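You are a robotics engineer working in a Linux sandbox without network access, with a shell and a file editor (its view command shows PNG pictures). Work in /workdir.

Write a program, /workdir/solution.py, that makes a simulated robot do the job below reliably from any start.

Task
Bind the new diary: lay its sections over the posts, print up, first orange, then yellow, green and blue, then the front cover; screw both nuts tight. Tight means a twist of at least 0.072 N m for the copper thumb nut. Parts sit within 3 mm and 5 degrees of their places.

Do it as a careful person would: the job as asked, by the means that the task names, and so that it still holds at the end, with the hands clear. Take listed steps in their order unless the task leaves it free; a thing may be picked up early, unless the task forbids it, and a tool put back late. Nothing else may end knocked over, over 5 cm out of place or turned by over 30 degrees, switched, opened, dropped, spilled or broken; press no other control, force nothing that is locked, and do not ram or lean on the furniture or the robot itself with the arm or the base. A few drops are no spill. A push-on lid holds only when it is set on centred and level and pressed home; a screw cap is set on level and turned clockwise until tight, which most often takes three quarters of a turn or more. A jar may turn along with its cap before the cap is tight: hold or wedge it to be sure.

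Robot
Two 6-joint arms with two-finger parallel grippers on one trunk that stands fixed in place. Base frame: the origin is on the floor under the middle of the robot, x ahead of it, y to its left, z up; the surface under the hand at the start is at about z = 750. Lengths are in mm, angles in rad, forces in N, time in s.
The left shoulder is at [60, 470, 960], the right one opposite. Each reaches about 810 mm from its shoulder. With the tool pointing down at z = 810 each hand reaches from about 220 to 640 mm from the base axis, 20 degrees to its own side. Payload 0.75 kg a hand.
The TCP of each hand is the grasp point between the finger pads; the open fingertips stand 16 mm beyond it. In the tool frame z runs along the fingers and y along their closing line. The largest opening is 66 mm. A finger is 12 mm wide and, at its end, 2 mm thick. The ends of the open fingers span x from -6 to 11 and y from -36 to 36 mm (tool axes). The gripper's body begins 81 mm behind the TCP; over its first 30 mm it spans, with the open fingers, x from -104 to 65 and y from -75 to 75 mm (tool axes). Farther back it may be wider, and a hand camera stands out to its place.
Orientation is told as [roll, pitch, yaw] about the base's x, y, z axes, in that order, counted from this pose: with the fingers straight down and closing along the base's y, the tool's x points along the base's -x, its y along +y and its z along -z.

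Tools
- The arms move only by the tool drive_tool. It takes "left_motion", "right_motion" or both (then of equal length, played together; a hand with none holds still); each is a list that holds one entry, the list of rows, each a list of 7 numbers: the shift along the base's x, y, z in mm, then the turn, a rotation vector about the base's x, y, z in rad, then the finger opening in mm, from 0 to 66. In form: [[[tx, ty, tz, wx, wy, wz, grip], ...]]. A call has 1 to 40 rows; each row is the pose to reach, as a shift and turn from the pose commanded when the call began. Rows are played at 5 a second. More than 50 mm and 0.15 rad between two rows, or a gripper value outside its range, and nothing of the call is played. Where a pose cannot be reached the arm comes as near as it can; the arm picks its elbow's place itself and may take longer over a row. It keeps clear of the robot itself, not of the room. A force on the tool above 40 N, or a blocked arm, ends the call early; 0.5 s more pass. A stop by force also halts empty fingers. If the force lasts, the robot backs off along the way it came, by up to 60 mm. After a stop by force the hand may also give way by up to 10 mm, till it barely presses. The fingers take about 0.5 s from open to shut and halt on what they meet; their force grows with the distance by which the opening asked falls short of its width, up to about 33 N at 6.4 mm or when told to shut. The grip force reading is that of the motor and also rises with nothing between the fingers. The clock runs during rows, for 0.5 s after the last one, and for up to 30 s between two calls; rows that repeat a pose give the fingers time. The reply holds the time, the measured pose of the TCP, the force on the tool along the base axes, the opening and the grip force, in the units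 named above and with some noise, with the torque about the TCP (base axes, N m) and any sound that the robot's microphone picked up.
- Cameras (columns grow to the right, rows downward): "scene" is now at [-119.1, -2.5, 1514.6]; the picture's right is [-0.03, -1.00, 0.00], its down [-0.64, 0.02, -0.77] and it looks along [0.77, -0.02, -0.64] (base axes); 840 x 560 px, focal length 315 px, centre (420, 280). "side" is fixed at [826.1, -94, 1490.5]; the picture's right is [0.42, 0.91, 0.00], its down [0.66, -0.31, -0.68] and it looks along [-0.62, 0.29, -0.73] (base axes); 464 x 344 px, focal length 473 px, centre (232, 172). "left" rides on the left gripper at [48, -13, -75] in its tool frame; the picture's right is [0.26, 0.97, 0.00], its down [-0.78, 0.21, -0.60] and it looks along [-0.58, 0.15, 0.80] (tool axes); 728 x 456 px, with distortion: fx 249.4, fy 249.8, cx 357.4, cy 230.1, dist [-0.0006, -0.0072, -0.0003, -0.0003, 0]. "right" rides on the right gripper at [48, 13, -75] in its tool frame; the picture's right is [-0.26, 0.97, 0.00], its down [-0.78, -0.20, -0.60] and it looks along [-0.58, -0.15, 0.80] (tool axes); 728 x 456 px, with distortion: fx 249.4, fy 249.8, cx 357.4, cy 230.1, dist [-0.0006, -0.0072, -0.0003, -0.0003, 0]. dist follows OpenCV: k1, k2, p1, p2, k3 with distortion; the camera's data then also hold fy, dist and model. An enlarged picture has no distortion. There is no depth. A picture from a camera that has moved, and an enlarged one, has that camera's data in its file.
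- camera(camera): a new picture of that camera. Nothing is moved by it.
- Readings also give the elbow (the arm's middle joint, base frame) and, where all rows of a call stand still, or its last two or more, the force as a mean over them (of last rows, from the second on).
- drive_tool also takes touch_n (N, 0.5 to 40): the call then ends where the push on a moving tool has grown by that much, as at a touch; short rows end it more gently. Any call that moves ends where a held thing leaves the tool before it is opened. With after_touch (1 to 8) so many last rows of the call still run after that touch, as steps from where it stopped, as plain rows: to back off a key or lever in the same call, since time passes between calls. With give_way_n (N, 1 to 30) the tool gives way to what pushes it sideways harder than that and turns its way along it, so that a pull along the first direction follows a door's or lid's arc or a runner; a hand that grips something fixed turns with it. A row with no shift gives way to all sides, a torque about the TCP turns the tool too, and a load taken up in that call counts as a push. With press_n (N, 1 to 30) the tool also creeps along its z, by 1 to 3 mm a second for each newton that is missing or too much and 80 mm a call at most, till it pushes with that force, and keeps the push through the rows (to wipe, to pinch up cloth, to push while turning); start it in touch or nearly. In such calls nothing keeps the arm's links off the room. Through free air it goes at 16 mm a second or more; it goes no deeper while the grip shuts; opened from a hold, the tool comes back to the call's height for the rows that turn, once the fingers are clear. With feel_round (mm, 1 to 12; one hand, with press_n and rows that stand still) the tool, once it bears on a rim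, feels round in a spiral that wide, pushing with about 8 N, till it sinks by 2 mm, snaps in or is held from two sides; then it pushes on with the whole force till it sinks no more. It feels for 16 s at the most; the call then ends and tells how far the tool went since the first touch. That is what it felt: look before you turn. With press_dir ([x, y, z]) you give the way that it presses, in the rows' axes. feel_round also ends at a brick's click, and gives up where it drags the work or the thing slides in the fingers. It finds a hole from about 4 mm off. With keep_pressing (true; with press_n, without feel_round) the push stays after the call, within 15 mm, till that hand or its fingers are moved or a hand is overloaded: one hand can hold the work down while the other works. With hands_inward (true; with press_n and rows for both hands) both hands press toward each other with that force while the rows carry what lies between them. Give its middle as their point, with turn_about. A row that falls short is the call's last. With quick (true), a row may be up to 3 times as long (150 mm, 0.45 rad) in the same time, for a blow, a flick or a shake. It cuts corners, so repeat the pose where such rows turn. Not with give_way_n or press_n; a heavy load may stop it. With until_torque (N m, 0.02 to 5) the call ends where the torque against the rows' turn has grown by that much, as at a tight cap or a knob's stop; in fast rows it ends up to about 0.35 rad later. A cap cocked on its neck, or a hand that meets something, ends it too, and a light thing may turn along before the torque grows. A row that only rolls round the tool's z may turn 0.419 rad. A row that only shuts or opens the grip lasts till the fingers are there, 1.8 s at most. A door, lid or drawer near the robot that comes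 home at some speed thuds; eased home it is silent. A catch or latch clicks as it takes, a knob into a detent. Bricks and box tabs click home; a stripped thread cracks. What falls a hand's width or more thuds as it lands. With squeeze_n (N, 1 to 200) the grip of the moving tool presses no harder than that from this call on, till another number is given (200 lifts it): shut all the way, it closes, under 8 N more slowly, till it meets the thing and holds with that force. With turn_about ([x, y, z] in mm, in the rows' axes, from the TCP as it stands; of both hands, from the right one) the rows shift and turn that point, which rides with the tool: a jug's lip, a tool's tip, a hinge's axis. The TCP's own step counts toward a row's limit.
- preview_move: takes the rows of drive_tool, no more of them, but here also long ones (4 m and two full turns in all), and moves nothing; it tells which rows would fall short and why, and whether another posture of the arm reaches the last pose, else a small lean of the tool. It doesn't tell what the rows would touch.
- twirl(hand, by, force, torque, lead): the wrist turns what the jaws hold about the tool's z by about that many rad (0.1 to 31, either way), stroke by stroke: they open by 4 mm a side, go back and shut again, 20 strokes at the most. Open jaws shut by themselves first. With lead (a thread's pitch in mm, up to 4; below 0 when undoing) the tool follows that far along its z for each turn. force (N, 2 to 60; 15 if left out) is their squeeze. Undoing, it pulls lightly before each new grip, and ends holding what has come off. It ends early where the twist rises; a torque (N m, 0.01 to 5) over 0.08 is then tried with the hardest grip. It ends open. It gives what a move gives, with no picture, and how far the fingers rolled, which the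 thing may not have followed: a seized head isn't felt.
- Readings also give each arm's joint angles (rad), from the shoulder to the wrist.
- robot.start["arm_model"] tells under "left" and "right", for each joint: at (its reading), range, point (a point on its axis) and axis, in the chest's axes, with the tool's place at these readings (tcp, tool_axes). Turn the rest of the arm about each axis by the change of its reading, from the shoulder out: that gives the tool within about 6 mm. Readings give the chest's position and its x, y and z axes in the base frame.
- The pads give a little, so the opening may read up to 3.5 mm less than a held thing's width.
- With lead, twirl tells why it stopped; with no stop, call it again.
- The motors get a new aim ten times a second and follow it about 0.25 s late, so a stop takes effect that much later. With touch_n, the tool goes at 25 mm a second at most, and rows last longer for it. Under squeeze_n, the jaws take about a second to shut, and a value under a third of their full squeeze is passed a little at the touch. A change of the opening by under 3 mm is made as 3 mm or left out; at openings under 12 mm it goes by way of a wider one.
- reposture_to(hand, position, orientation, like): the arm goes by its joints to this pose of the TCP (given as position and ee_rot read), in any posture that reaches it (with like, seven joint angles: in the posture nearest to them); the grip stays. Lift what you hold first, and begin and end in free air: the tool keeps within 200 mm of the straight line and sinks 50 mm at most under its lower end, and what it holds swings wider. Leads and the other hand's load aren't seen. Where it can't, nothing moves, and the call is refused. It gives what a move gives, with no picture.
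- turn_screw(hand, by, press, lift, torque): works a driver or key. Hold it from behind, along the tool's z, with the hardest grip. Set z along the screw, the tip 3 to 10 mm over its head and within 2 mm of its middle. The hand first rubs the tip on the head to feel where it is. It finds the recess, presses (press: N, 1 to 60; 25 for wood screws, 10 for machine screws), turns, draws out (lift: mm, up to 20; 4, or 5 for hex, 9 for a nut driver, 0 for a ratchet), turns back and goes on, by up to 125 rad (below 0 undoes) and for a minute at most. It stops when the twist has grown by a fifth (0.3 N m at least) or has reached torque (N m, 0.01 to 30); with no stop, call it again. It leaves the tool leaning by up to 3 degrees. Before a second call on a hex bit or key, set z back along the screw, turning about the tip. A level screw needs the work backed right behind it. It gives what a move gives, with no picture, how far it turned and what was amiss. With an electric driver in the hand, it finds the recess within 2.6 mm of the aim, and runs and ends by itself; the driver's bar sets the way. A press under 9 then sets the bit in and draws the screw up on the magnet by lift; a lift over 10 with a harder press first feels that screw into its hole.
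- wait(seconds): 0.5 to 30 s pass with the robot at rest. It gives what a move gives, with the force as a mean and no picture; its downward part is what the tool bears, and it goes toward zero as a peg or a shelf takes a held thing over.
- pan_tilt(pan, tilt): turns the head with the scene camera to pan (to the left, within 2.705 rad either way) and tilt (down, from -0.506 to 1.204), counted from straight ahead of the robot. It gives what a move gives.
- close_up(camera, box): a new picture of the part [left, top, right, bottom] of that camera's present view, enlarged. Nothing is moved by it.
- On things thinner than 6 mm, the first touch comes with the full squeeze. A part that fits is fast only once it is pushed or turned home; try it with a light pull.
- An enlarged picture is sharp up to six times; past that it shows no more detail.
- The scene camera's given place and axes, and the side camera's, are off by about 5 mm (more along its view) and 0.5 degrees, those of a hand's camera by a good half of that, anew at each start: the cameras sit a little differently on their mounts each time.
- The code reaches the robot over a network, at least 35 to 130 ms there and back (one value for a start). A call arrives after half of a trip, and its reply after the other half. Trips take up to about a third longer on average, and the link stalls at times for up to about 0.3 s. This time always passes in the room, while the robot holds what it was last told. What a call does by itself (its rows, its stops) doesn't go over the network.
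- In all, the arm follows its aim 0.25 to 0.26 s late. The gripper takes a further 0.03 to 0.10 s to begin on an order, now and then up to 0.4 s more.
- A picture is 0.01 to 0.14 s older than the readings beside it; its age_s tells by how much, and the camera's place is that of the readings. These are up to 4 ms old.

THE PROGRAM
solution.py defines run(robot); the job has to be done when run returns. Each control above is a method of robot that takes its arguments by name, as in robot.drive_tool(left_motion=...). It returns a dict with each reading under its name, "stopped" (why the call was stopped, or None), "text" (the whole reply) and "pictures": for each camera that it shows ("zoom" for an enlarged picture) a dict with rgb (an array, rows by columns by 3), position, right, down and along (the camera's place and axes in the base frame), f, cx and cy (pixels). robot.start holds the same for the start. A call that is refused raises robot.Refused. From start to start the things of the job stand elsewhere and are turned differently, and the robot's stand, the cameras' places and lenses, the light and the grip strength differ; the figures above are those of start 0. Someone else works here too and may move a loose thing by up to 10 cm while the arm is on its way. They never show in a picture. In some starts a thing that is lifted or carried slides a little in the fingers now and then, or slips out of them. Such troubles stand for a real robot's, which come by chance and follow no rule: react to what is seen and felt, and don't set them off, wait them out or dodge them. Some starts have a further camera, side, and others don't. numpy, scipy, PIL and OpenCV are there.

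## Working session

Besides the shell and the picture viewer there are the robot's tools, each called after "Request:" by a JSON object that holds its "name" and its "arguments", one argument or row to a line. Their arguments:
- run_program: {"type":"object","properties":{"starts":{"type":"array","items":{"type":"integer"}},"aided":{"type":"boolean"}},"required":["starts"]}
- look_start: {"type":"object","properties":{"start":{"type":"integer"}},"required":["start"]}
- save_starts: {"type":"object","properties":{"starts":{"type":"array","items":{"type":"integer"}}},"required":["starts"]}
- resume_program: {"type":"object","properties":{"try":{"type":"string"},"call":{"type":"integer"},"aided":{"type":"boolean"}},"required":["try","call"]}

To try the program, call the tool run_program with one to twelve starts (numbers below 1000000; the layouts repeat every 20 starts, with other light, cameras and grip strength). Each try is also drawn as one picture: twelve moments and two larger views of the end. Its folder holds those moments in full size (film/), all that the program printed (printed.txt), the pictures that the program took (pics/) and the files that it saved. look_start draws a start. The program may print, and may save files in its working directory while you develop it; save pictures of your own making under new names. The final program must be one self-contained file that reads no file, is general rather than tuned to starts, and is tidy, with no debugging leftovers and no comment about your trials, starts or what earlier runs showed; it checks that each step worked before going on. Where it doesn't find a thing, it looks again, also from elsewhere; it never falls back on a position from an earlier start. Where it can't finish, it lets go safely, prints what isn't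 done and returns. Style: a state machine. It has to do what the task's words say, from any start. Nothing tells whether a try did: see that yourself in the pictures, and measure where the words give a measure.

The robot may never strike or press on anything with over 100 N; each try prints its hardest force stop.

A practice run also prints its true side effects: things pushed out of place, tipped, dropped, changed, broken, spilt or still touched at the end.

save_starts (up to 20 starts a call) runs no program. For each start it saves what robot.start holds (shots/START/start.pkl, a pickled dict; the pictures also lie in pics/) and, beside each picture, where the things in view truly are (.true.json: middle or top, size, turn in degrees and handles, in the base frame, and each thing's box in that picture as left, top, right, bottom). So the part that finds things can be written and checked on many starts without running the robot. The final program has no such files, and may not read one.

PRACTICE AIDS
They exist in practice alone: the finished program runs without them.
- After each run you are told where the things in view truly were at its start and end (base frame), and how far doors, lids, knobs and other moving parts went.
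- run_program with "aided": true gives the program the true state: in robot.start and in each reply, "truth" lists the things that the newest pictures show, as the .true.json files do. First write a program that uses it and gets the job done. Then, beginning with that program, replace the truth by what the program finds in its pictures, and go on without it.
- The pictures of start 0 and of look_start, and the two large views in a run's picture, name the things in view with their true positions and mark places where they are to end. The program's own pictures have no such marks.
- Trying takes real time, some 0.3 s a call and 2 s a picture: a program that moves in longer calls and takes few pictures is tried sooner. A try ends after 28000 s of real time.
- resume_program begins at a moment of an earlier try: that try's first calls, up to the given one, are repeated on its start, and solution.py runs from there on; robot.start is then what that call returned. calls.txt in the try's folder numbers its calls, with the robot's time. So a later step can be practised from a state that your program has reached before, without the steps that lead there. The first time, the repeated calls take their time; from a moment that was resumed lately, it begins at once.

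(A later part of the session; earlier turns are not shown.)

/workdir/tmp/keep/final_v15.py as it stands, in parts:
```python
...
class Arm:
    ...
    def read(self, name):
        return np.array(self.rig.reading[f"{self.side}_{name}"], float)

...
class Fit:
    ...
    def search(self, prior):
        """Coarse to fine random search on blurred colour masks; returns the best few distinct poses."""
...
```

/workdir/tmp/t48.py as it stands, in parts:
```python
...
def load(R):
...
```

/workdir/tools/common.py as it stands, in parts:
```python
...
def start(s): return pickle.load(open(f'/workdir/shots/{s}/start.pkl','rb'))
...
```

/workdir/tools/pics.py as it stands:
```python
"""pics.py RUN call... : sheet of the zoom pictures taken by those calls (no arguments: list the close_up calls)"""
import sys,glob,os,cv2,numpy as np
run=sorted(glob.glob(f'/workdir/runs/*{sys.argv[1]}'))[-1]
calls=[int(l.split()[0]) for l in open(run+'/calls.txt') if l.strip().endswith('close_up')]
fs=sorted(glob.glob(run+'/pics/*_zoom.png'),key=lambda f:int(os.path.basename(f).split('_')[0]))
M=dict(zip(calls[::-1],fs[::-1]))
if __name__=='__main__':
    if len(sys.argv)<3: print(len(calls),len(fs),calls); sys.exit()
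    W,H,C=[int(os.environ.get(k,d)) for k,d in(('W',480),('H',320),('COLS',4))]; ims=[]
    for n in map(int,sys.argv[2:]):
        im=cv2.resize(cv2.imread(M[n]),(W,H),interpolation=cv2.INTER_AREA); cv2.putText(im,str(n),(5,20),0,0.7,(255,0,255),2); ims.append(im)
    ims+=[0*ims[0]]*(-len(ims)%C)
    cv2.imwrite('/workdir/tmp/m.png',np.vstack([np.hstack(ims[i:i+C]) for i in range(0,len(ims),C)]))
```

```bash
cd /workdir; python3 tools/pics.py 079_start1034 | tr -d ' ' | cut -c1-900; grep -n "" runs/079_start1034/calls.txt | sed -n '470,620p' | awk '{printf "%s:%s%s ", substr($1,index($1,":")+1), int($2), ($4=="drive_tool"?"":"("substr($4,1,2)")")}'
```

```text
148148[9,10,12,14,16,18,20,22,24,26,29,31,33,35,37,39,41,43,45,46,49,58,61,69,71,72,75,76,91,92,99,100,103,104,107,116,119,127,129,130,132,133,145,146,153,154,157,158,161,174,177,189,191,192,195,196,210,211,218,219,222,223,226,236,239,258,260,261,267,268,277,278,285,286,289,290,293,300,303,319,321,322,335,336,346,347,360,361,364,365,368,386,390,391,406,424,465,473,474,478,479,485,486,490,491,497,498,502,503,509,510,514,515,521,522,526,527,533,534,538,539,545,546,550,551,557,558,562,563,569,570,574,575,579,581,584,622,626,643,647,648,671,675,697,701,720,746,750]
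470:940 471:941 472:943 473:943(cl) 474:945(cl) 475:956 476:957 477:959 478:959(cl) 479:960(cl) 480:961 481:963 482:972 483:974 484:975 485:975(cl) 486:977(cl) 487:988 488:989 489:991 490:991(cl) 491:991(cl) 492:993 493:995 494:1004 495:1005 496:1007 497:1007(cl) 498:1009(cl) 499:1020 500:1021 501:1023 502:1023(cl) 503:1023(cl) 504:1025 505:1027 506:1036 507:1038 508:1039 509:1039(cl) 510:1041(cl) 511:1052 512:1053 513:1055 514:1055(cl) 515:1055(cl) 516:1057 517:1059 518:1068 519:1069 520:1070 521:1071(cl) 522:1073(cl) 523:1084 524:1085 525:1087 526:1087(cl) 527:1087(cl) 528:1088 529:1091 530:1099 531:1101 532:1102 533:1102(cl) 534:1104(cl) 535:1115 536:1117 537:1118 538:1119(cl) 539:1119(cl) 540:1120 541:1123 542:1131 543:1133 544:1134 545:1134(cl) 546:1136(cl) 547:1147 548:1148 549:1150 550:1150(cl) 551:1151(cl) 552:1152 553:1154 554:1163 555:1165 556:1166 557:1166(cl) 558:1168(cl) 559:1179 560:1180 561:1182 562:1182(cl) 563:1183(cl) 564:1184 565:1186 566:1195 567:1197 568:1198 569:1198(cl) 570:1200(cl) 571:1211 572:1212 573:1214 574:1214(cl) 575:1214(cl) 576:1217 577:1226 578:1227 579:1227(cl) 580:1232 581:1232(cl) 582:1241 583:1244 584:1245(cl) 585:1246 586:1248 587:1249 588:1251 589:1252 590:1254 591:1255 592:1256 593:1258 594:1259 595:1261 596:1262 597:1264 598:1265 599:1267 600:1270 601:1275 602:1279 603:1280 604:1282 605:1283 606:1285 607:1286 608:1287 609:1289 610:1290 611:1292 612:1293 613:1295 614:1296 615:1297 616:1299 617:1300 618:1302 619:1304 620:1306 
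```

View /workdir/runs/079_start1034/film.png

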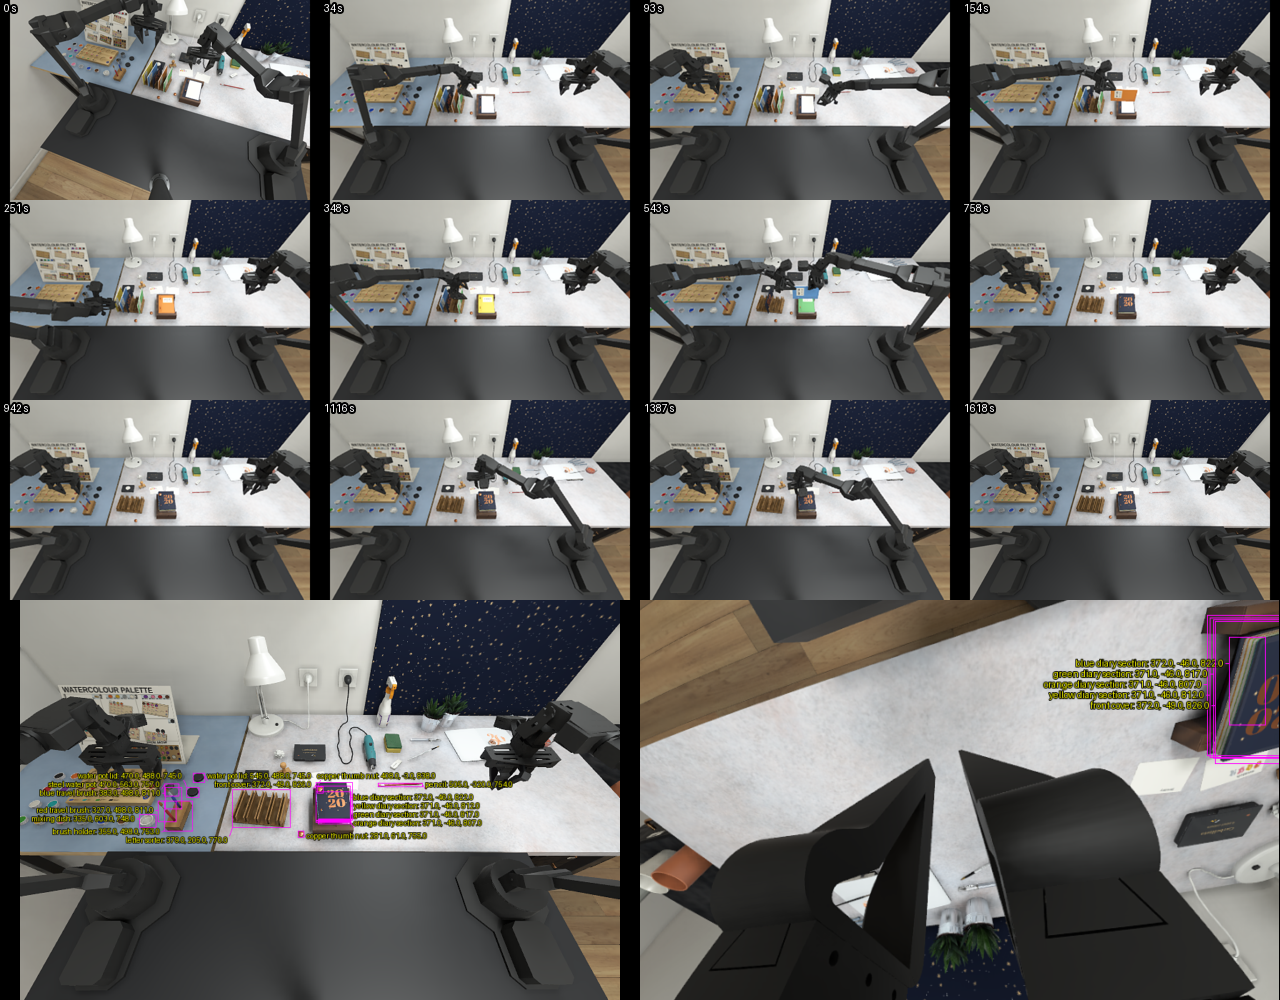

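```bash
cd /workdir; W=480 H=320 COLS=3 python3 tools/pics.py 079_start1034 390 391 406 424 465 473 478 479 579; sed -n '385,472p' runs/079_start1034/calls.txt | awk '{printf "%s:%s%s ", $1, $2, ($4=="drive_tool"?"":"("substr($4,1,2)")")}'
```

```text
385:797.2 386:797.3(cl) 387:806.0 388:811.4 389:812.8 390:812.9(cl) 391:813.1(cl) 392:815.4 393:816.9 394:818.3 395:819.7 396:821.1 397:822.5 398:824.0 399:825.4 400:826.8 401:828.2 402:829.6 403:831.1 404:832.9 405:834.3 406:834.4(cl) 407:835.8 408:837.3 409:838.7 410:840.1 411:841.5 412:843.0 413:844.4 414:845.8 415:847.2 416:848.6 417:850.1 418:851.5 419:852.9 420:854.3 421:855.8 422:857.2 423:858.6 424:858.7(cl) 425:860.2 426:861.6 427:863.0 428:864.5 429:874.3 430:875.7 431:877.1 432:878.6 433:880.0 434:881.4 435:882.8 436:884.2 437:885.7 438:887.1 439:888.5 440:889.9 441:891.3 442:892.8 443:894.2 444:895.6 445:897.0 446:898.4 447:899.9 448:901.3 449:902.7 450:904.1 451:905.5 452:907.0 453:908.4 454:909.8 455:911.2 456:912.7 457:914.1 458:915.5 459:916.9 460:918.3 461:919.8 462:921.2 463:922.6 464:925.6 465:925.7(cl) 466:927.0 467:929.5 468:930.9 469:931.8(re) 470:940.5 471:941.9 472:943.1 
```

View /workdir/tmp/m.png

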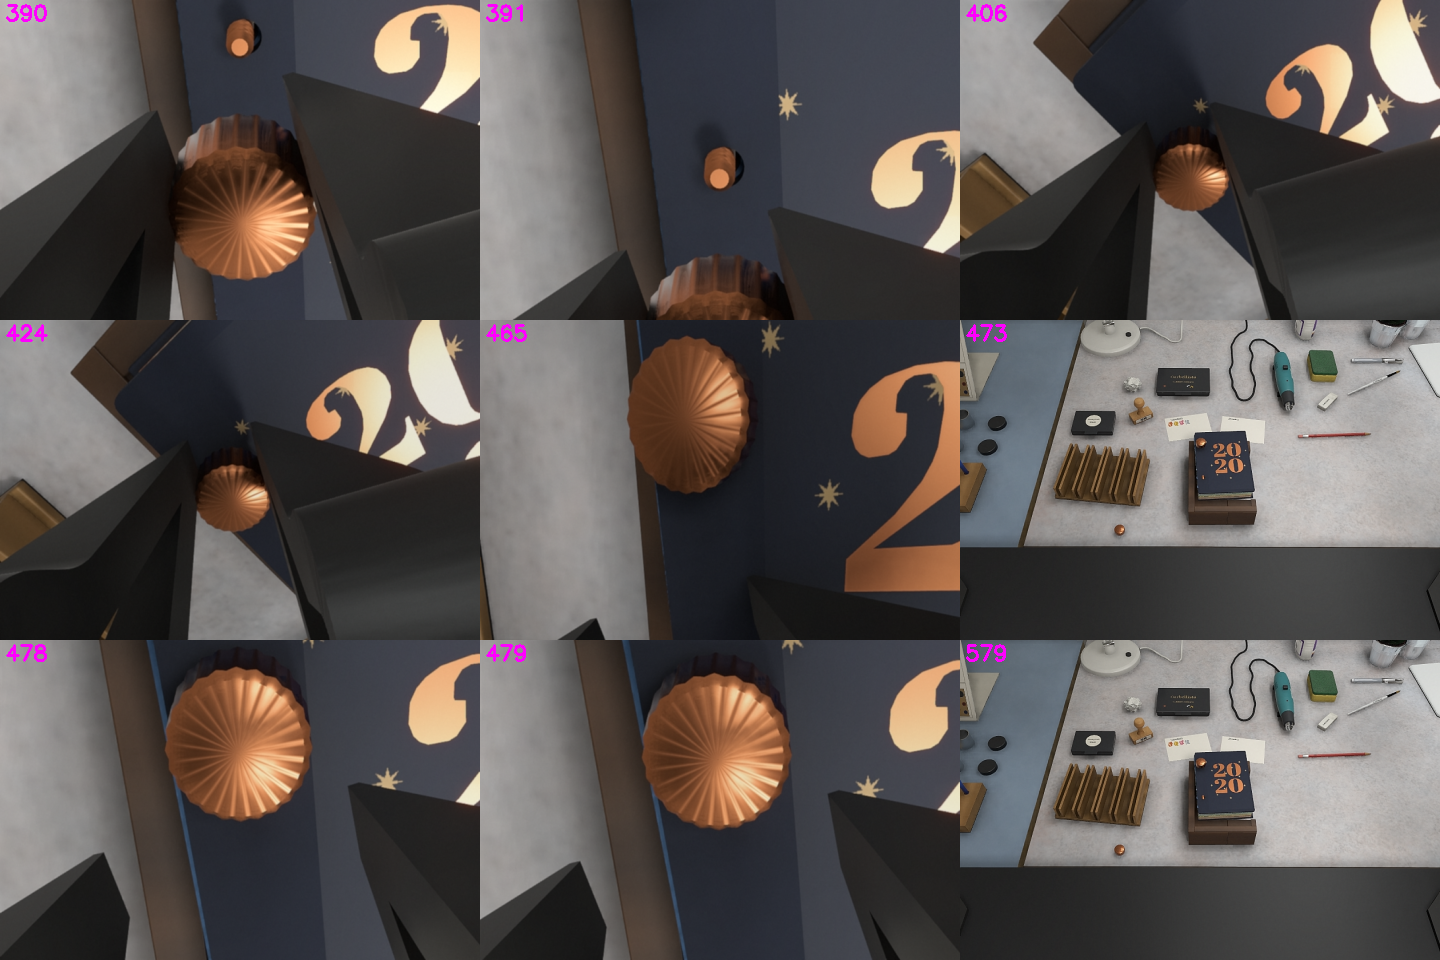

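```bash
cd /workdir; python3 - <<'E'
import sys,json,numpy as np,cv2
sys.path.insert(0,'tools'); sys.argv=['x','079_start1034']
from pics import M
np.set_printoptions(precision=2,suppress=True)
for c in (390,406,424,465,478):
    p=json.load(open(M[c].replace('.png','.json'))); print(c,np.array(p['position']),np.array(p['along']),p['f'])
cv2.imwrite('tmp/m.png',np.hstack([cv2.imread(M[c]) for c in (406,424)]))
E
cat runs/079_start1034/calls.txt | sed -n '360,392p' | awk '{printf "%s:%s%s ", $1, $2, ($4=="drive_tool"?"":"("substr($4,1,2)")")}'; ls runs/079_start1034/film
```

```text
390 [441.8  -5.7 960.9] [-0.59  0.08 -0.81] 1088.9
406 [437.1 -30.6 923.3] [-0.46  0.39 -0.8 ] 564.6
424 [437.1 -36.3 925.6] [-0.45  0.4  -0.8 ] 567.2
465 [403.7 -23.8 927.2] [-0.46  0.29 -0.84] 716.3
478 [442.5  -4.8 944.4] [-0.59  0.08 -0.8 ] 1127.6
360:741.5(cl) 361:741.7(cl) 362:752.1 363:757.6 364:757.7(cl) 365:760.0(cl) 366:766.7 367:770.2 368:770.3(cl) 369:772.0 370:773.4 371:774.8 372:776.2 373:777.6 374:779.3 375:780.7 376:782.1 377:783.5 378:784.9 379:786.4 380:787.8 381:789.2 382:790.8 383:792.4 384:794.8 385:797.2 386:797.3(cl) 387:806.0 388:811.4 389:812.8 390:812.9(cl) 391:813.1(cl) 392:815.4 00_0s.png
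01_34s.png
02_93s.png
03_154s.png
04_251s.png
05_348s.png
06_543s.png
07_758s.png
08_942s.png
09_1116s.png
10_1387s.png
11_1618s.png
```

View /workdir/tmp/m.png

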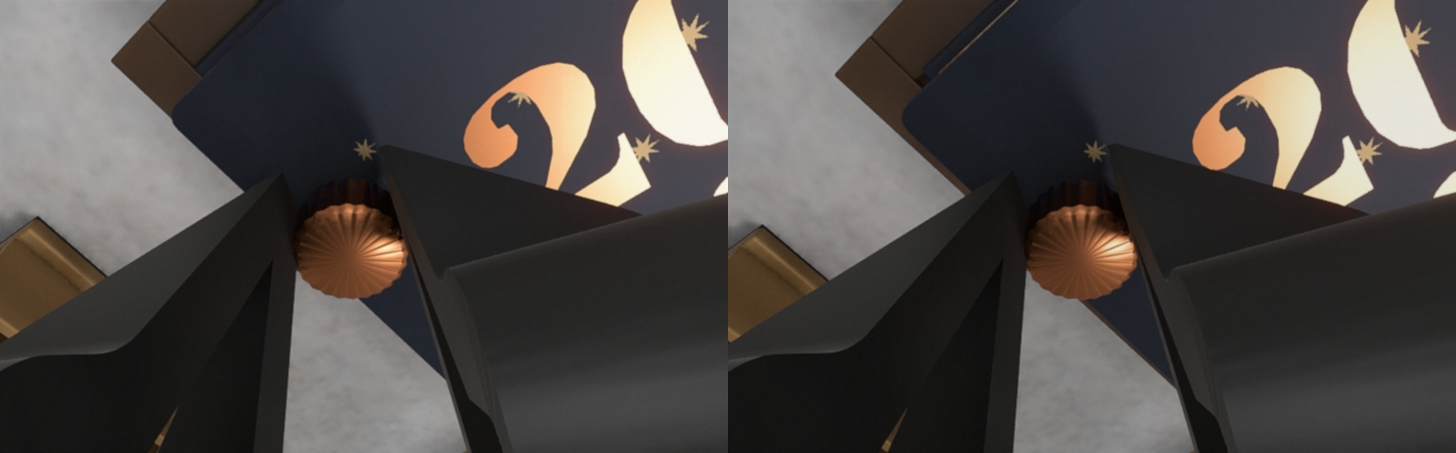

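Request:
{"name": "save_starts", "arguments": {
  "starts": [1034]
}}

```text
shots/1034: start.pkl, pics/000_scene.true.json, pics/000_right.true.json, pics/000_left.true.json, pics/000_side.true.json
```

```bash
cd /workdir; cat > solution.py <<'E'
def run(robot):
    print('\n'.join(l for l in robot.start['text'].split('\n') if not l.startswith(('left_','chest','head'))))
E
```

```text
(no output)
```

Request:
{"name": "resume_program", "arguments": {
  "try": "079_start1034",
  "call": 429
}}

```text
start 1034: the program ran to its end; ended at 874 s after 0 calls; force stops 0; side effects: bind nut1 is still touched; picture: runs/081_start1034/film.png
truly, at the start (base frame, mm): orange diary section middle [376.0, 166.0, 810.0], turned -95.0 degrees; yellow diary section middle [387.0, 280.0, 810.0], turned -95.0 degrees; green diary section middle [372.0, 129.0, 810.0], turned -95.0 degrees; blue diary section middle [383.0, 242.0, 810.0], turned -95.0 degrees; front cover middle [379.0, 204.0, 812.0], turned 85.0 degrees; copper thumb nut middle [253.0, 156.0, 755.0], turned -149.0 degrees; copper thumb nut middle [311.0, 56.0, 755.0], turned -111.0 degrees; back cover middle [355.0, -47.0, 816.0], turned -90.0 degrees; binding cradle middle [355.0, -46.0, 776.0], turned -90.0 degrees; january card middle [524.0, -105.0, 750.0], turned -98.0 degrees; swatch card middle [532.0, 25.0, 750.0], turned -79.0 degrees; letter sorter middle [379.0, 204.0, 770.0], turned -95.0 degrees; rubber stamp middle [560.0, 140.0, 781.0], turned -59.0 degrees; ink pad lid middle [534.0, 250.0, 765.0], turned to -0.0 degrees (shut 0.0, open 175.0); ink pad middle [535.0, 250.0, 756.0], turned -90.0 degrees; red travel brush middle [327.0, 498.0, 811.0], turned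 -90.0 degrees
truly, at the end (base frame, mm): orange diary section middle [357.0, -45.0, 807.0], turned -89.0 degrees; yellow diary section middle [357.0, -45.0, 812.0], turned -89.0 degrees; green diary section middle [357.0, -45.0, 817.0], turned -89.0 degrees; blue diary section middle [357.0, -45.0, 822.0], turned -89.0 degrees; front cover middle [357.0, -46.0, 826.0], turned -90.0 degrees; copper thumb nut middle [253.0, 156.0, 755.0], turned -149.0 degrees; copper thumb nut middle [397.0, -4.0, 838.0], turned -106.0 degrees; back cover middle [357.0, -47.0, 818.0], turned -90.0 degrees; binding cradle middle [355.0, -45.0, 776.0], turned -90.0 degrees; swatch card middle [532.0, 25.0, 750.0], turned -79.0 degrees; january card middle [524.0, -105.0, 750.0], turned -98.0 degrees; letter sorter middle [379.0, 205.0, 770.0], turned -96.0 degrees; rubber stamp middle [560.0, 140.0, 781.0], turned -59.0 degrees; red travel brush middle [327.0, 498.0, 811.0], turned -90.0 degrees; blue travel brush middle [383.0, 498.0, 811.0], turned -90.0 degrees; ink pad lid middle [534.0, 250.0, 765.0], turned to -0.0 degrees (shut 0.0, open 175.0)
truly, parts that move: ink pad lid turns from 0 (shut) to 175 (open) degrees: -0 at the start, -0 to -0 on the way, -0 at the end; paint tin lid turns from 0 (shut) to 115 (open) degrees: -0 at the start, -0 to -0 on the way, -0 at the end
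time_s: 874.3
right_position: [393.1, 7.4, 850.9]
right_ee_rot: [0.014, 0.022, -1.391]
right_wrist_force: [1.6, 3.1, 4.5]
right_torque: [-0.09, 0.15, 0.17]
right_finger_gap: 16.7
right_gripper_force: 30.1
right_joint angles: [0.96, 0.953, 0.0, 0.733, 0.007, 1.429, 2.349]
right_elbow: [220.1, -241.0, 1084.9]
right joints allow a turn about the tool's z of: [0.698, -5.411]
```

```bash
cd /workdir; cp tmp/keep/final_v15.py tmp/restore.py
```

```text
(no output)
```

Request:
{"name": "resume_program", "arguments": {
  "try": "079_start1034",
  "call": 445
}}

```text
start 1034: the program ran to its end; ended at 897 s after 0 calls; force stops 0; side effects: bind front is still touched; picture: runs/082_start1034/film.png
truly, at the start (base frame, mm): orange diary section middle [376.0, 166.0, 810.0], turned -95.0 degrees; yellow diary section middle [387.0, 280.0, 810.0], turned -95.0 degrees; green diary section middle [372.0, 129.0, 810.0], turned -95.0 degrees; blue diary section middle [383.0, 242.0, 810.0], turned -95.0 degrees; front cover middle [379.0, 204.0, 812.0], turned 85.0 degrees; copper thumb nut middle [253.0, 156.0, 755.0], turned -149.0 degrees; copper thumb nut middle [311.0, 56.0, 755.0], turned -111.0 degrees; back cover middle [355.0, -47.0, 816.0], turned -90.0 degrees; binding cradle middle [355.0, -46.0, 776.0], turned -90.0 degrees; january card middle [524.0, -105.0, 750.0], turned -98.0 degrees; swatch card middle [532.0, 25.0, 750.0], turned -79.0 degrees; letter sorter middle [379.0, 204.0, 770.0], turned -95.0 degrees; rubber stamp middle [560.0, 140.0, 781.0], turned -59.0 degrees; ink pad lid middle [534.0, 250.0, 765.0], turned to -0.0 degrees (shut 0.0, open 175.0); ink pad middle [535.0, 250.0, 756.0], turned -90.0 degrees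; red travel brush middle [327.0, 498.0, 811.0], turned -90.0 degrees
truly, at the end (base frame, mm): orange diary section middle [359.0, -45.0, 807.0], turned -89.0 degrees; yellow diary section middle [360.0, -44.0, 812.0], turned -89.0 degrees; green diary section middle [360.0, -45.0, 817.0], turned -89.0 degrees; blue diary section middle [360.0, -44.0, 822.0], turned -89.0 degrees; front cover middle [360.0, -47.0, 826.0], turned -90.0 degrees; copper thumb nut middle [253.0, 156.0, 755.0], turned -149.0 degrees; copper thumb nut middle [398.0, -4.0, 837.0], turned -107.0 degrees; back cover middle [359.0, -46.0, 818.0], turned -90.0 degrees; binding cradle middle [356.0, -45.0, 776.0], turned -90.0 degrees; swatch card middle [532.0, 25.0, 750.0], turned -79.0 degrees; january card middle [524.0, -105.0, 750.0], turned -98.0 degrees; letter sorter middle [379.0, 205.0, 770.0], turned -96.0 degrees; rubber stamp middle [560.0, 140.0, 781.0], turned -59.0 degrees; red travel brush middle [327.0, 498.0, 811.0], turned -90.0 degrees; blue travel brush middle [383.0, 498.0, 811.0], turned -90.0 degrees; brush holder middle [355.0, 498.0, 753.0], turned -90.0 degrees
truly, parts that move: ink pad lid turns from 0 (shut) to 175 (open) degrees: -0 at the start, -0 to -0 on the way, -0 at the end
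time_s: 897.0
right_position: [391.2, -2.8, 848.5]
right_ee_rot: [0.145, 0.167, -1.391]
right_wrist_force: [-1.4, 3.9, 17.2]
right_torque: [-0.31, 0.44, -0.04]
right_finger_gap: 34.1
right_gripper_force: 1.3
right_joint angles: [0.948, 0.737, 0.0, 1.171, 0.023, 1.012, 2.34]
right_elbow: [203.1, -271.0, 1141.9]
right joints allow a turn about the tool's z of: [0.698, -5.411]
```

```bash
cd /workdir; cat > solution.py <<'E'
def show(r):
    print(*[r['right_'+k] for k in ('position','ee_rot','wrist_force','torque','joint angles','finger_gap')],[l for l in r['text'].split('\n') if not l.startswith(('left','chest','head','right','time'))])
def run(robot):
    show(robot.start)
    show(robot.drive_tool(right_motion=[[[0,0,z,0,0,0,34] for z in (2,5,10,15,20,25,30,30)]]))
    show(robot.drive_tool(right_motion=[[[0,0,-z,0,0,0,34] for z in (2,5,10,10)]]))
E
```

```text
(no output)
```

Request:
{"name": "resume_program", "arguments": {
  "try": "079_start1034",
  "call": 433
}}

```text
start 1034: the program ran to its end; ended at 884 s after 2 calls; force stops 0; side effects: none; picture: runs/083_start1034/film.png
truly, at the start (base frame, mm): orange diary section middle [376.0, 166.0, 810.0], turned -95.0 degrees; yellow diary section middle [387.0, 280.0, 810.0], turned -95.0 degrees; green diary section middle [372.0, 129.0, 810.0], turned -95.0 degrees; blue diary section middle [383.0, 242.0, 810.0], turned -95.0 degrees; front cover middle [379.0, 204.0, 812.0], turned 85.0 degrees; copper thumb nut middle [253.0, 156.0, 755.0], turned -149.0 degrees; copper thumb nut middle [311.0, 56.0, 755.0], turned -111.0 degrees; back cover middle [355.0, -47.0, 816.0], turned -90.0 degrees; binding cradle middle [355.0, -46.0, 776.0], turned -90.0 degrees; january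 card middle [524.0, -105.0, 750.0], turned -98.0 degrees; swatch card middle [532.0, 25.0, 750.0], turned -79.0 degrees; letter sorter middle [379.0, 204.0, 770.0], turned -95.0 degrees; rubber stamp middle [560.0, 140.0, 781.0], turned -59.0 degrees; ink pad lid middle [534.0, 250.0, 765.0], turned to -0.0 degrees (shut 0.0, open 175.0); ink pad middle [535.0, 250.0, 756.0], turned -90.0 degrees; red travel brush middle [327.0, 498.0, 811.0], turned -90.0 degrees
truly, at the end (base frame, mm): orange diary section middle [357.0, -45.0, 807.0], turned -89.0 degrees; yellow diary section middle [357.0, -45.0, 812.0], turned -89.0 degrees; green diary section middle [357.0, -45.0, 817.0], turned -89.0 degrees; blue diary section middle [357.0, -45.0, 822.0], turned -89.0 degrees; front cover middle [356.0, -48.0, 826.0], turned -90.0 degrees; copper thumb nut middle [253.0, 156.0, 755.0], turned -149.0 degrees; copper thumb nut middle [397.0, -4.0, 837.0], turned -134.0 degrees; back cover middle [357.0, -47.0, 818.0], turned -90.0 degrees; binding cradle middle [355.0, -45.0, 776.0], turned -90.0 degrees; swatch card middle [532.0, 25.0, 750.0], turned -79.0 degrees; january card middle [524.0, -105.0, 750.0], turned -98.0 degrees; red travel brush middle [327.0, 498.0, 811.0], turned -90.0 degrees; letter sorter middle [379.0, 205.0, 770.0], turned -96.0 degrees; rubber stamp middle [560.0, 140.0, 781.0], turned -59.0 degrees; blue travel brush middle [383.0, 498.0, 811.0], turned -90.0 degrees; brush holder middle [355.0, 498.0, 753.0], turned -90.0 degrees
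truly, parts that move: ink pad lid turns from 0 (shut) to 175 (open) degrees: -0 at the start, -0 to -0 on the way, -0 at the end
[388.3, -1.5, 846.6] [0.047, 0.068, -1.389] [7.0, 13.1, 8.3] [-0.09, 0.26, 0.03] [0.955, 0.845, 0.0, 0.958, 0.016, 1.257, 2.34] 33.2 []
[388.4, -17.6, 849.6] [0.007, 0.014, -1.403] [-1.6, -1.2, -3.1] [0.1, -0.06, 0.03] [0.941, 0.841, 0.0, 0.951, 0.005, 1.332, 2.342] 33.8 []
[390.7, -14.1, 849.3] [0.023, 0.03, -1.402] [4.7, 7.4, 1.3] [-0.08, 0.07, 0.0] [0.941, 0.841, 0.0, 0.953, 0.005, 1.309, 2.342] 33.8 []
```

Request:
{"name": "resume_program", "arguments": {
  "try": "079_start1034",
  "call": 445
}}

```text
start 1034: the program ran to its end; ended at 901 s after 2 calls; force stops 0; side effects: bind front is still touched; picture: runs/084_start1034/film.png
truly, at the start (base frame, mm): orange diary section middle [376.0, 166.0, 810.0], turned -95.0 degrees; yellow diary section middle [387.0, 280.0, 810.0], turned -95.0 degrees; green diary section middle [372.0, 129.0, 810.0], turned -95.0 degrees; blue diary section middle [383.0, 242.0, 810.0], turned -95.0 degrees; front cover middle [379.0, 204.0, 812.0], turned 85.0 degrees; copper thumb nut middle [253.0, 156.0, 755.0], turned -149.0 degrees; copper thumb nut middle [311.0, 56.0, 755.0], turned -111.0 degrees; back cover middle [355.0, -47.0, 816.0], turned -90.0 degrees; binding cradle middle [355.0, -46.0, 776.0], turned -90.0 degrees; january card middle [524.0, -105.0, 750.0], turned -98.0 degrees; swatch card middle [532.0, 25.0, 750.0], turned -79.0 degrees; letter sorter middle [379.0, 204.0, 770.0], turned -95.0 degrees; rubber stamp middle [560.0, 140.0, 781.0], turned -59.0 degrees; ink pad lid middle [534.0, 250.0, 765.0], turned to -0.0 degrees (shut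 0.0, open 175.0); ink pad middle [535.0, 250.0, 756.0], turned -90.0 degrees; red travel brush middle [327.0, 498.0, 811.0], turned -90.0 degrees
truly, at the end (base frame, mm): orange diary section middle [359.0, -45.0, 807.0], turned -89.0 degrees; yellow diary section middle [360.0, -44.0, 812.0], turned -89.0 degrees; green diary section middle [360.0, -45.0, 817.0], turned -89.0 degrees; blue diary section middle [360.0, -44.0, 822.0], turned -89.0 degrees; front cover middle [360.0, -47.0, 826.0], turned -90.0 degrees; copper thumb nut middle [253.0, 156.0, 755.0], turned -149.0 degrees; copper thumb nut middle [399.0, -4.0, 838.0], turned -111.0 degrees; back cover middle [359.0, -47.0, 818.0], turned -90.0 degrees; binding cradle middle [356.0, -45.0, 776.0], turned -90.0 degrees; swatch card middle [532.0, 25.0, 750.0], turned -79.0 degrees; january card middle [524.0, -105.0, 750.0], turned -98.0 degrees; red travel brush middle [327.0, 498.0, 811.0], turned -90.0 degrees; rubber stamp middle [560.0, 140.0, 781.0], turned -59.0 degrees; letter sorter middle [379.0, 205.0, 770.0], turned -96.0 degrees; blue travel brush middle [383.0, 498.0, 811.0], turned -90.0 degrees; brush holder middle [355.0, 498.0, 753.0], turned -90.0 degrees
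truly, parts that move: ink pad lid turns from 0 (shut) to 175 (open) degrees: -0 at the start, -0 to -0 on the way, -0 at the end
[391.2, -2.8, 848.5] [0.145, 0.167, -1.391] [-1.4, 3.9, 17.2] [-0.31, 0.44, -0.04] [0.948, 0.737, 0.0, 1.171, 0.023, 1.012, 2.34] 34.1 []
[393.1, -16.4, 848.8] [0.112, 0.129, -1.406] [-3.0, -0.9, 0.3] [0.13, 0.0, -0.11] [0.932, 0.735, 0.0, 1.166, 0.016, 1.07, 2.339] 33.8 []
[397.6, -17.1, 848.6] [0.121, 0.133, -1.412] [-4.1, -4.0, 5.4] [-0.14, 0.18, -0.08] [0.927, 0.735, 0.0, 1.166, 0.014, 1.061, 2.339] 34.1 []
```

```bash
cd /workdir; cat > solution.py <<'E'
def show(r):
    print(*[r['right_'+k] for k in ('position','ee_rot','wrist_force','torque','joint angles','finger_gap')],[l for l in r['text'].split('\n') if not l.startswith(('left','chest','head','right','time'))])
def run(robot):
    show(robot.start)
    show(robot.drive_tool(right_motion=[[[0,0,0,0,0,0,34]]*4]))
    show(robot.drive_tool(right_motion=[[[0,0,z,0,0,0,34] for z in (2,5,10,15,20,25,30,30)]]))
    show(robot.drive_tool(right_motion=[[[0,0,z,0,0,0,34] for z in (2,5,10,15,20,20)]]))
E
```

```text
(no output)
```

Request:
{"name": "resume_program", "arguments": {
  "try": "079_start1034",
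  "call": 429
}}

```text
start 1034: the program ran to its end; ended at 880 s after 3 calls; force stops 0; side effects: none; picture: runs/085_start1034/film.png
truly, at the start (base frame, mm): orange diary section middle [376.0, 166.0, 810.0], turned -95.0 degrees; yellow diary section middle [387.0, 280.0, 810.0], turned -95.0 degrees; green diary section middle [372.0, 129.0, 810.0], turned -95.0 degrees; blue diary section middle [383.0, 242.0, 810.0], turned -95.0 degrees; front cover middle [379.0, 204.0, 812.0], turned 85.0 degrees; copper thumb nut middle [253.0, 156.0, 755.0], turned -149.0 degrees; copper thumb nut middle [311.0, 56.0, 755.0], turned -111.0 degrees; back cover middle [355.0, -47.0, 816.0], turned -90.0 degrees; binding cradle middle [355.0, -46.0, 776.0], turned -90.0 degrees; january card middle [524.0, -105.0, 750.0], turned -98.0 degrees; swatch card middle [532.0, 25.0, 750.0], turned -79.0 degrees; letter sorter middle [379.0, 204.0, 770.0], turned -95.0 degrees; rubber stamp middle [560.0, 140.0, 781.0], turned -59.0 degrees; ink pad lid middle [534.0, 250.0, 765.0], turned to -0.0 degrees (shut 0.0, open 175.0); ink pad middle [535.0, 250.0, 756.0], turned -90.0 degrees; red travel brush middle [327.0, 498.0, 811.0], turned -90.0 degrees
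truly, at the end (base frame, mm): orange diary section middle [357.0, -45.0, 807.0], turned -89.0 degrees; yellow diary section middle [357.0, -45.0, 812.0], turned -89.0 degrees; green diary section middle [357.0, -45.0, 817.0], turned -89.0 degrees; blue diary section middle [357.0, -45.0, 822.0], turned -89.0 degrees; front cover middle [356.0, -47.0, 826.0], turned -90.0 degrees; copper thumb nut middle [253.0, 156.0, 755.0], turned -149.0 degrees; copper thumb nut middle [397.0, -4.0, 838.0], turned -106.0 degrees; back cover middle [357.0, -47.0, 818.0], turned -90.0 degrees; binding cradle middle [355.0, -45.0, 776.0], turned -90.0 degrees; swatch card middle [532.0, 25.0, 750.0], turned -79.0 degrees; january card middle [524.0, -105.0, 750.0], turned -98.0 degrees; letter sorter middle [379.0, 205.0, 770.0], turned -96.0 degrees; red travel brush middle [327.0, 498.0, 811.0], turned -90.0 degrees; rubber stamp middle [560.0, 140.0, 781.0], turned -59.0 degrees; blue travel brush middle [383.0, 498.0, 811.0], turned -90.0 degrees; brush holder middle [355.0, 498.0, 753.0], turned -90.0 degrees
truly, parts that move: ink pad lid turns from 0 (shut) to 175 (open) degrees: -0 at the start, -0 to -0 on the way, -0 at the end
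[393.1, 7.4, 850.9] [0.014, 0.022, -1.391] [1.6, 3.1, 4.5] [-0.09, 0.15, 0.17] [0.96, 0.953, 0.0, 0.733, 0.007, 1.429, 2.349] 16.7 []
[393.3, 7.6, 850.2] [0.016, 0.022, -1.391] [5.8, 8.8, 1.2] [-0.07, 0.05, -0.03] [0.96, 0.953, 0.0, 0.737, 0.007, 1.424, 2.349] 33.8 []
[388.6, -2.2, 856.4] [0.002, 0.012, -1.391] [-2.2, -2.5, -3.8] [0.1, -0.05, -0.05] [0.956, 0.904, 0.0, 0.808, 0.007, 1.419, 2.346] 33.8 []
[389.1, -3.2, 871.8] [-0.001, 0.007, -1.391] [0.3, 1.1, -4.3] [0.06, -0.06, -0.05] [0.955, 0.899, 0.0, 0.768, 0.007, 1.471, 2.346] 33.8 []
```

Request:
{"name": "resume_program", "arguments": {
  "try": "079_start1034",
  "call": 431
}}

```text
start 1034: the program ran to its end; ended at 883 s after 3 calls; force stops 0; side effects: none; picture: runs/086_start1034/film.png
truly, at the start (base frame, mm): orange diary section middle [376.0, 166.0, 810.0], turned -95.0 degrees; yellow diary section middle [387.0, 280.0, 810.0], turned -95.0 degrees; green diary section middle [372.0, 129.0, 810.0], turned -95.0 degrees; blue diary section middle [383.0, 242.0, 810.0], turned -95.0 degrees; front cover middle [379.0, 204.0, 812.0], turned 85.0 degrees; copper thumb nut middle [253.0, 156.0, 755.0], turned -149.0 degrees; copper thumb nut middle [311.0, 56.0, 755.0], turned -111.0 degrees; back cover middle [355.0, -47.0, 816.0], turned -90.0 degrees; binding cradle middle [355.0, -46.0, 776.0], turned -90.0 degrees; january card middle [524.0, -105.0, 750.0], turned -98.0 degrees; swatch card middle [532.0, 25.0, 750.0], turned -79.0 degrees; letter sorter middle [379.0, 204.0, 770.0], turned -95.0 degrees; rubber stamp middle [560.0, 140.0, 781.0], turned -59.0 degrees; ink pad lid middle [534.0, 250.0, 765.0], turned to -0.0 degrees (shut 0.0, open 175.0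); ink pad middle [535.0, 250.0, 756.0], turned -90.0 degrees; red travel brush middle [327.0, 498.0, 811.0], turned -90.0 degrees
truly, at the end (base frame, mm): orange diary section middle [357.0, -45.0, 807.0], turned -89.0 degrees; yellow diary section middle [357.0, -45.0, 812.0], turned -89.0 degrees; green diary section middle [357.0, -45.0, 817.0], turned -89.0 degrees; blue diary section middle [357.0, -45.0, 822.0], turned -89.0 degrees; front cover middle [356.0, -47.0, 826.0], turned -90.0 degrees; copper thumb nut middle [253.0, 156.0, 755.0], turned -149.0 degrees; copper thumb nut middle [397.0, -4.0, 838.0], turned -106.0 degrees; back cover middle [357.0, -47.0, 818.0], turned -90.0 degrees; binding cradle middle [355.0, -45.0, 776.0], turned -90.0 degrees; swatch card middle [532.0, 25.0, 750.0], turned -79.0 degrees; january card middle [524.0, -105.0, 750.0], turned -98.0 degrees; red travel brush middle [327.0, 498.0, 811.0], turned -90.0 degrees; letter sorter middle [379.0, 205.0, 770.0], turned -96.0 degrees; rubber stamp middle [560.0, 140.0, 781.0], turned -59.0 degrees; blue travel brush middle [383.0, 498.0, 811.0], turned -90.0 degrees; brush holder middle [355.0, 498.0, 753.0], turned -90.0 degrees
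truly, parts that move: ink pad lid turns from 0 (shut) to 175 (open) degrees: -0 at the start, -0 to -0 on the way, -0 at the end
[391.0, 3.2, 846.4] [0.033, 0.045, -1.385] [7.7, 13.4, 3.9] [-0.14, 0.06, -0.01] [0.956, 0.895, 0.0, 0.86, 0.01, 1.33, 2.34] 33.8 []
[391.0, 3.2, 846.5] [0.033, 0.045, -1.385] [7.5, 13.6, 5.2] [-0.09, 0.03, -0.01] [0.956, 0.895, 0.0, 0.86, 0.01, 1.33, 2.34] 33.8 []
[389.4, -6.0, 858.7] [0.0, 0.011, -1.393] [0.1, 0.2, -5.3] [0.1, -0.04, 0.1] [0.951, 0.892, 0.0, 0.826, 0.009, 1.415, 2.34] 33.8 []
[391.1, -4.2, 880.5] [0.003, 0.012, -1.393] [-0.5, -1.5, -3.8] [0.13, -0.06, 0.06] [0.949, 0.888, 0.0, 0.757, 0.009, 1.484, 2.34] 33.8 []
```

```bash
cd /workdir; cp tmp/keep/final_v15.py solution.py; grep -h "\] sink right" runs/0[56][0-9]_*/printed.txt | awk '{for(i=1;i<=NF;i++) if($i=="calls") print int($(i+1)/5)*5}' | sort -n | uniq -c; python3 - <<'E'
import glob,re,numpy as np
np.set_printoptions(precision=1,suppress=True,linewidth=200)
rows=[]
for f in sorted(glob.glob('/workdir/runs/0[56][0-9]_*/printed.txt')):
    L=open(f).read().split('\n')
    for i,l in enumerate(L):
        if 'caught True' in l:
            ctx=[x.strip() for x in L[i-5:i+9] if re.search(r'settle|sink|drift|stroke',x)]
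            n=[int(m) for x in ctx for m in re.findall(r'calls (\d+)',x)]
            rows.append((f.split('/')[-2],n,ctx))
print(len(rows))
import collections
for r in rows:
    if max(r[1])>=14: print(r[0],r[1])
for x in rows[-1][2]: print(x[:150])
E
```

```text
     13 0
    297 5
    214 10
     85 15
     29 20
      8 25
      4 30
59
055_start411 [19, 4, 7, 5, 9, 1, 2]
055_start411 [15, 3, 7, 5, 5, 1, 1]
055_start416 [15, 6, 8, 5, 14, 1, 3]
055_start416 [18, 5, 11, 5, 8, 1, 2]
055_start417 [17, 6, 8, 5, 10, 2, 3]
055_start417 [22, 4, 9, 6, 6, 2, 1]
055_start420 [14, 5, 7, 7, 6, 5, 4]
055_start420 [23, 4, 7, 5, 8, 1, 1]
055_start421 [16, 7, 11, 5, 8, 1, 1]
055_start421 [30, 5, 9, 6, 8, 1, 0]
055_start422 [22, 6, 8, 5, 9, 2, 2]
055_start423 [17, 4, 7, 4, 9, 1, 1]
055_start423 [18, 5, 7, 5, 8, 1, 10]
055_start424 [22, 7, 7, 11, 5, 5, 1]
055_start426 [25, 5, 7, 4, 14, 2, 2]
055_start426 [15, 3, 10, 6, 10, 1, 5]
057_start424 [18, 4, 7, 5, 11, 1, 1]
057_start424 [20, 6, 6, 6, 10, 1, 6]
057_start427 [21, 5, 7, 5, 9, 1, 6]
057_start427 [22, 5, 7, 5, 17, 1, 2]
057_start428 [20, 7, 7, 4, 9, 1, 10]
057_start428 [15, 7, 7, 6, 15, 1, 1]
057_start429 [9, 7, 7, 6, 14, 3, 0]
057_start429 [19, 6, 9, 4, 8, 1, 3]
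057_start430 [19, 3, 5, 6, 11, 2, 2]
057_start430 [20, 6, 7, 5, 9, 3, 1]
057_start431 [25, 6, 5, 6, 6, 2, 2]
057_start431 [26, 6, 6, 6, 6, 2, 2]
057_start432 [14, 4, 7, 5, 9, 1, 2]
057_start432 [16, 4, 7, 5, 9, 1, 8]
059_start425 [22, 5, 9, 4, 10, 1, 1]
060_start433 [18, 7, 7, 6, 6, 1, 1]
060_start433 [18, 6, 7, 5, 6, 1, 1]
060_start434 [18, 4, 11, 5, 7, 1, 3]
060_start435 [20, 4, 8, 5, 10, 2, 3]
060_start435 [23, 3, 7, 5, 11, 2, 1]
060_start436 [14, 3, 5, 6, 7, 1, 1]
060_start437 [14, 5, 5, 5, 9, 3, 2]
060_start437 [16, 4, 8, 5, 7, 2, 6]
060_start438 [20, 6, 7, 6, 11, 1, 0]
060_start438 [25, 5, 8, 6, 8, 1, 1]
060_start439 [20, 6, 8, 5, 19, 2, 1]
060_start439 [17, 6, 11, 5, 7, 1, 0]
060_start440 [11, 4, 7, 4, 24, 1, 0]
060_start441 [15, 7, 9, 5, 8, 2, 9]
060_start442 [17, 4, 7, 5, 9, 1, 1]
060_start442 [16, 3, 7, 5, 9, 2, 2]
060_start443 [25, 7, 7, 4, 8, 1, 0]
060_start443 [16, 5, 7, 5, 12, 1, 0]
060_start445 [14, 4, 7, 4, 10, 1, 5]
060_start445 [23, 5, 11, 5, 13, 1, 0]
[802] sink right [-0.35  0.75  3.4 ] calls 23 Fz 9.4
[810] settle right [-0.02 -0.13 -0.67] calls 5 Fz -6.1
[821] settle right [-1.22  1.3  -0.33] calls 11 Fz -1.0
[822] drift 0.25 hand -3.2
[827] sink right [0.38 0.68 4.1 ] calls 5 Fz 5.7
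[828] stroke True q6 2.35 0.14 gap 18.9 [356.6 -73.8 846.3]
[842] sink right [ 0.97 -0.38  6.53] calls 13 Fz 10.8
[844] settle right [ 1.92  0.74 -0.01] calls 1 Fz -2.9
[847] settle right [ 0.47  0.36 -0.43] calls 0 Fz -0.6
```

```bash
cd /workdir; cmp solution.py tmp/keep/final_v15.py && echo same; wc -l solution.py src/*; ls -d */ | head -50; awk 'length>120' solution.py | wc -l; grep -n "open(\|pickle\|truth\|savez\|imwrite" solution.py | head
```

```text
same
  1967 solution.py
   137 src/a_kin.py
   282 src/b_arm.py
   272 src/c_cam.py
    89 src/d_shapes.py
   303 src/e_rig.py
   884 src/f_job.py
   130 src/x_debug.py
    15 src/x_util.py
  4079 total
__pycache__/
pics/
runs/
shots/
src/
start0/
tmp/
tools/
0
```

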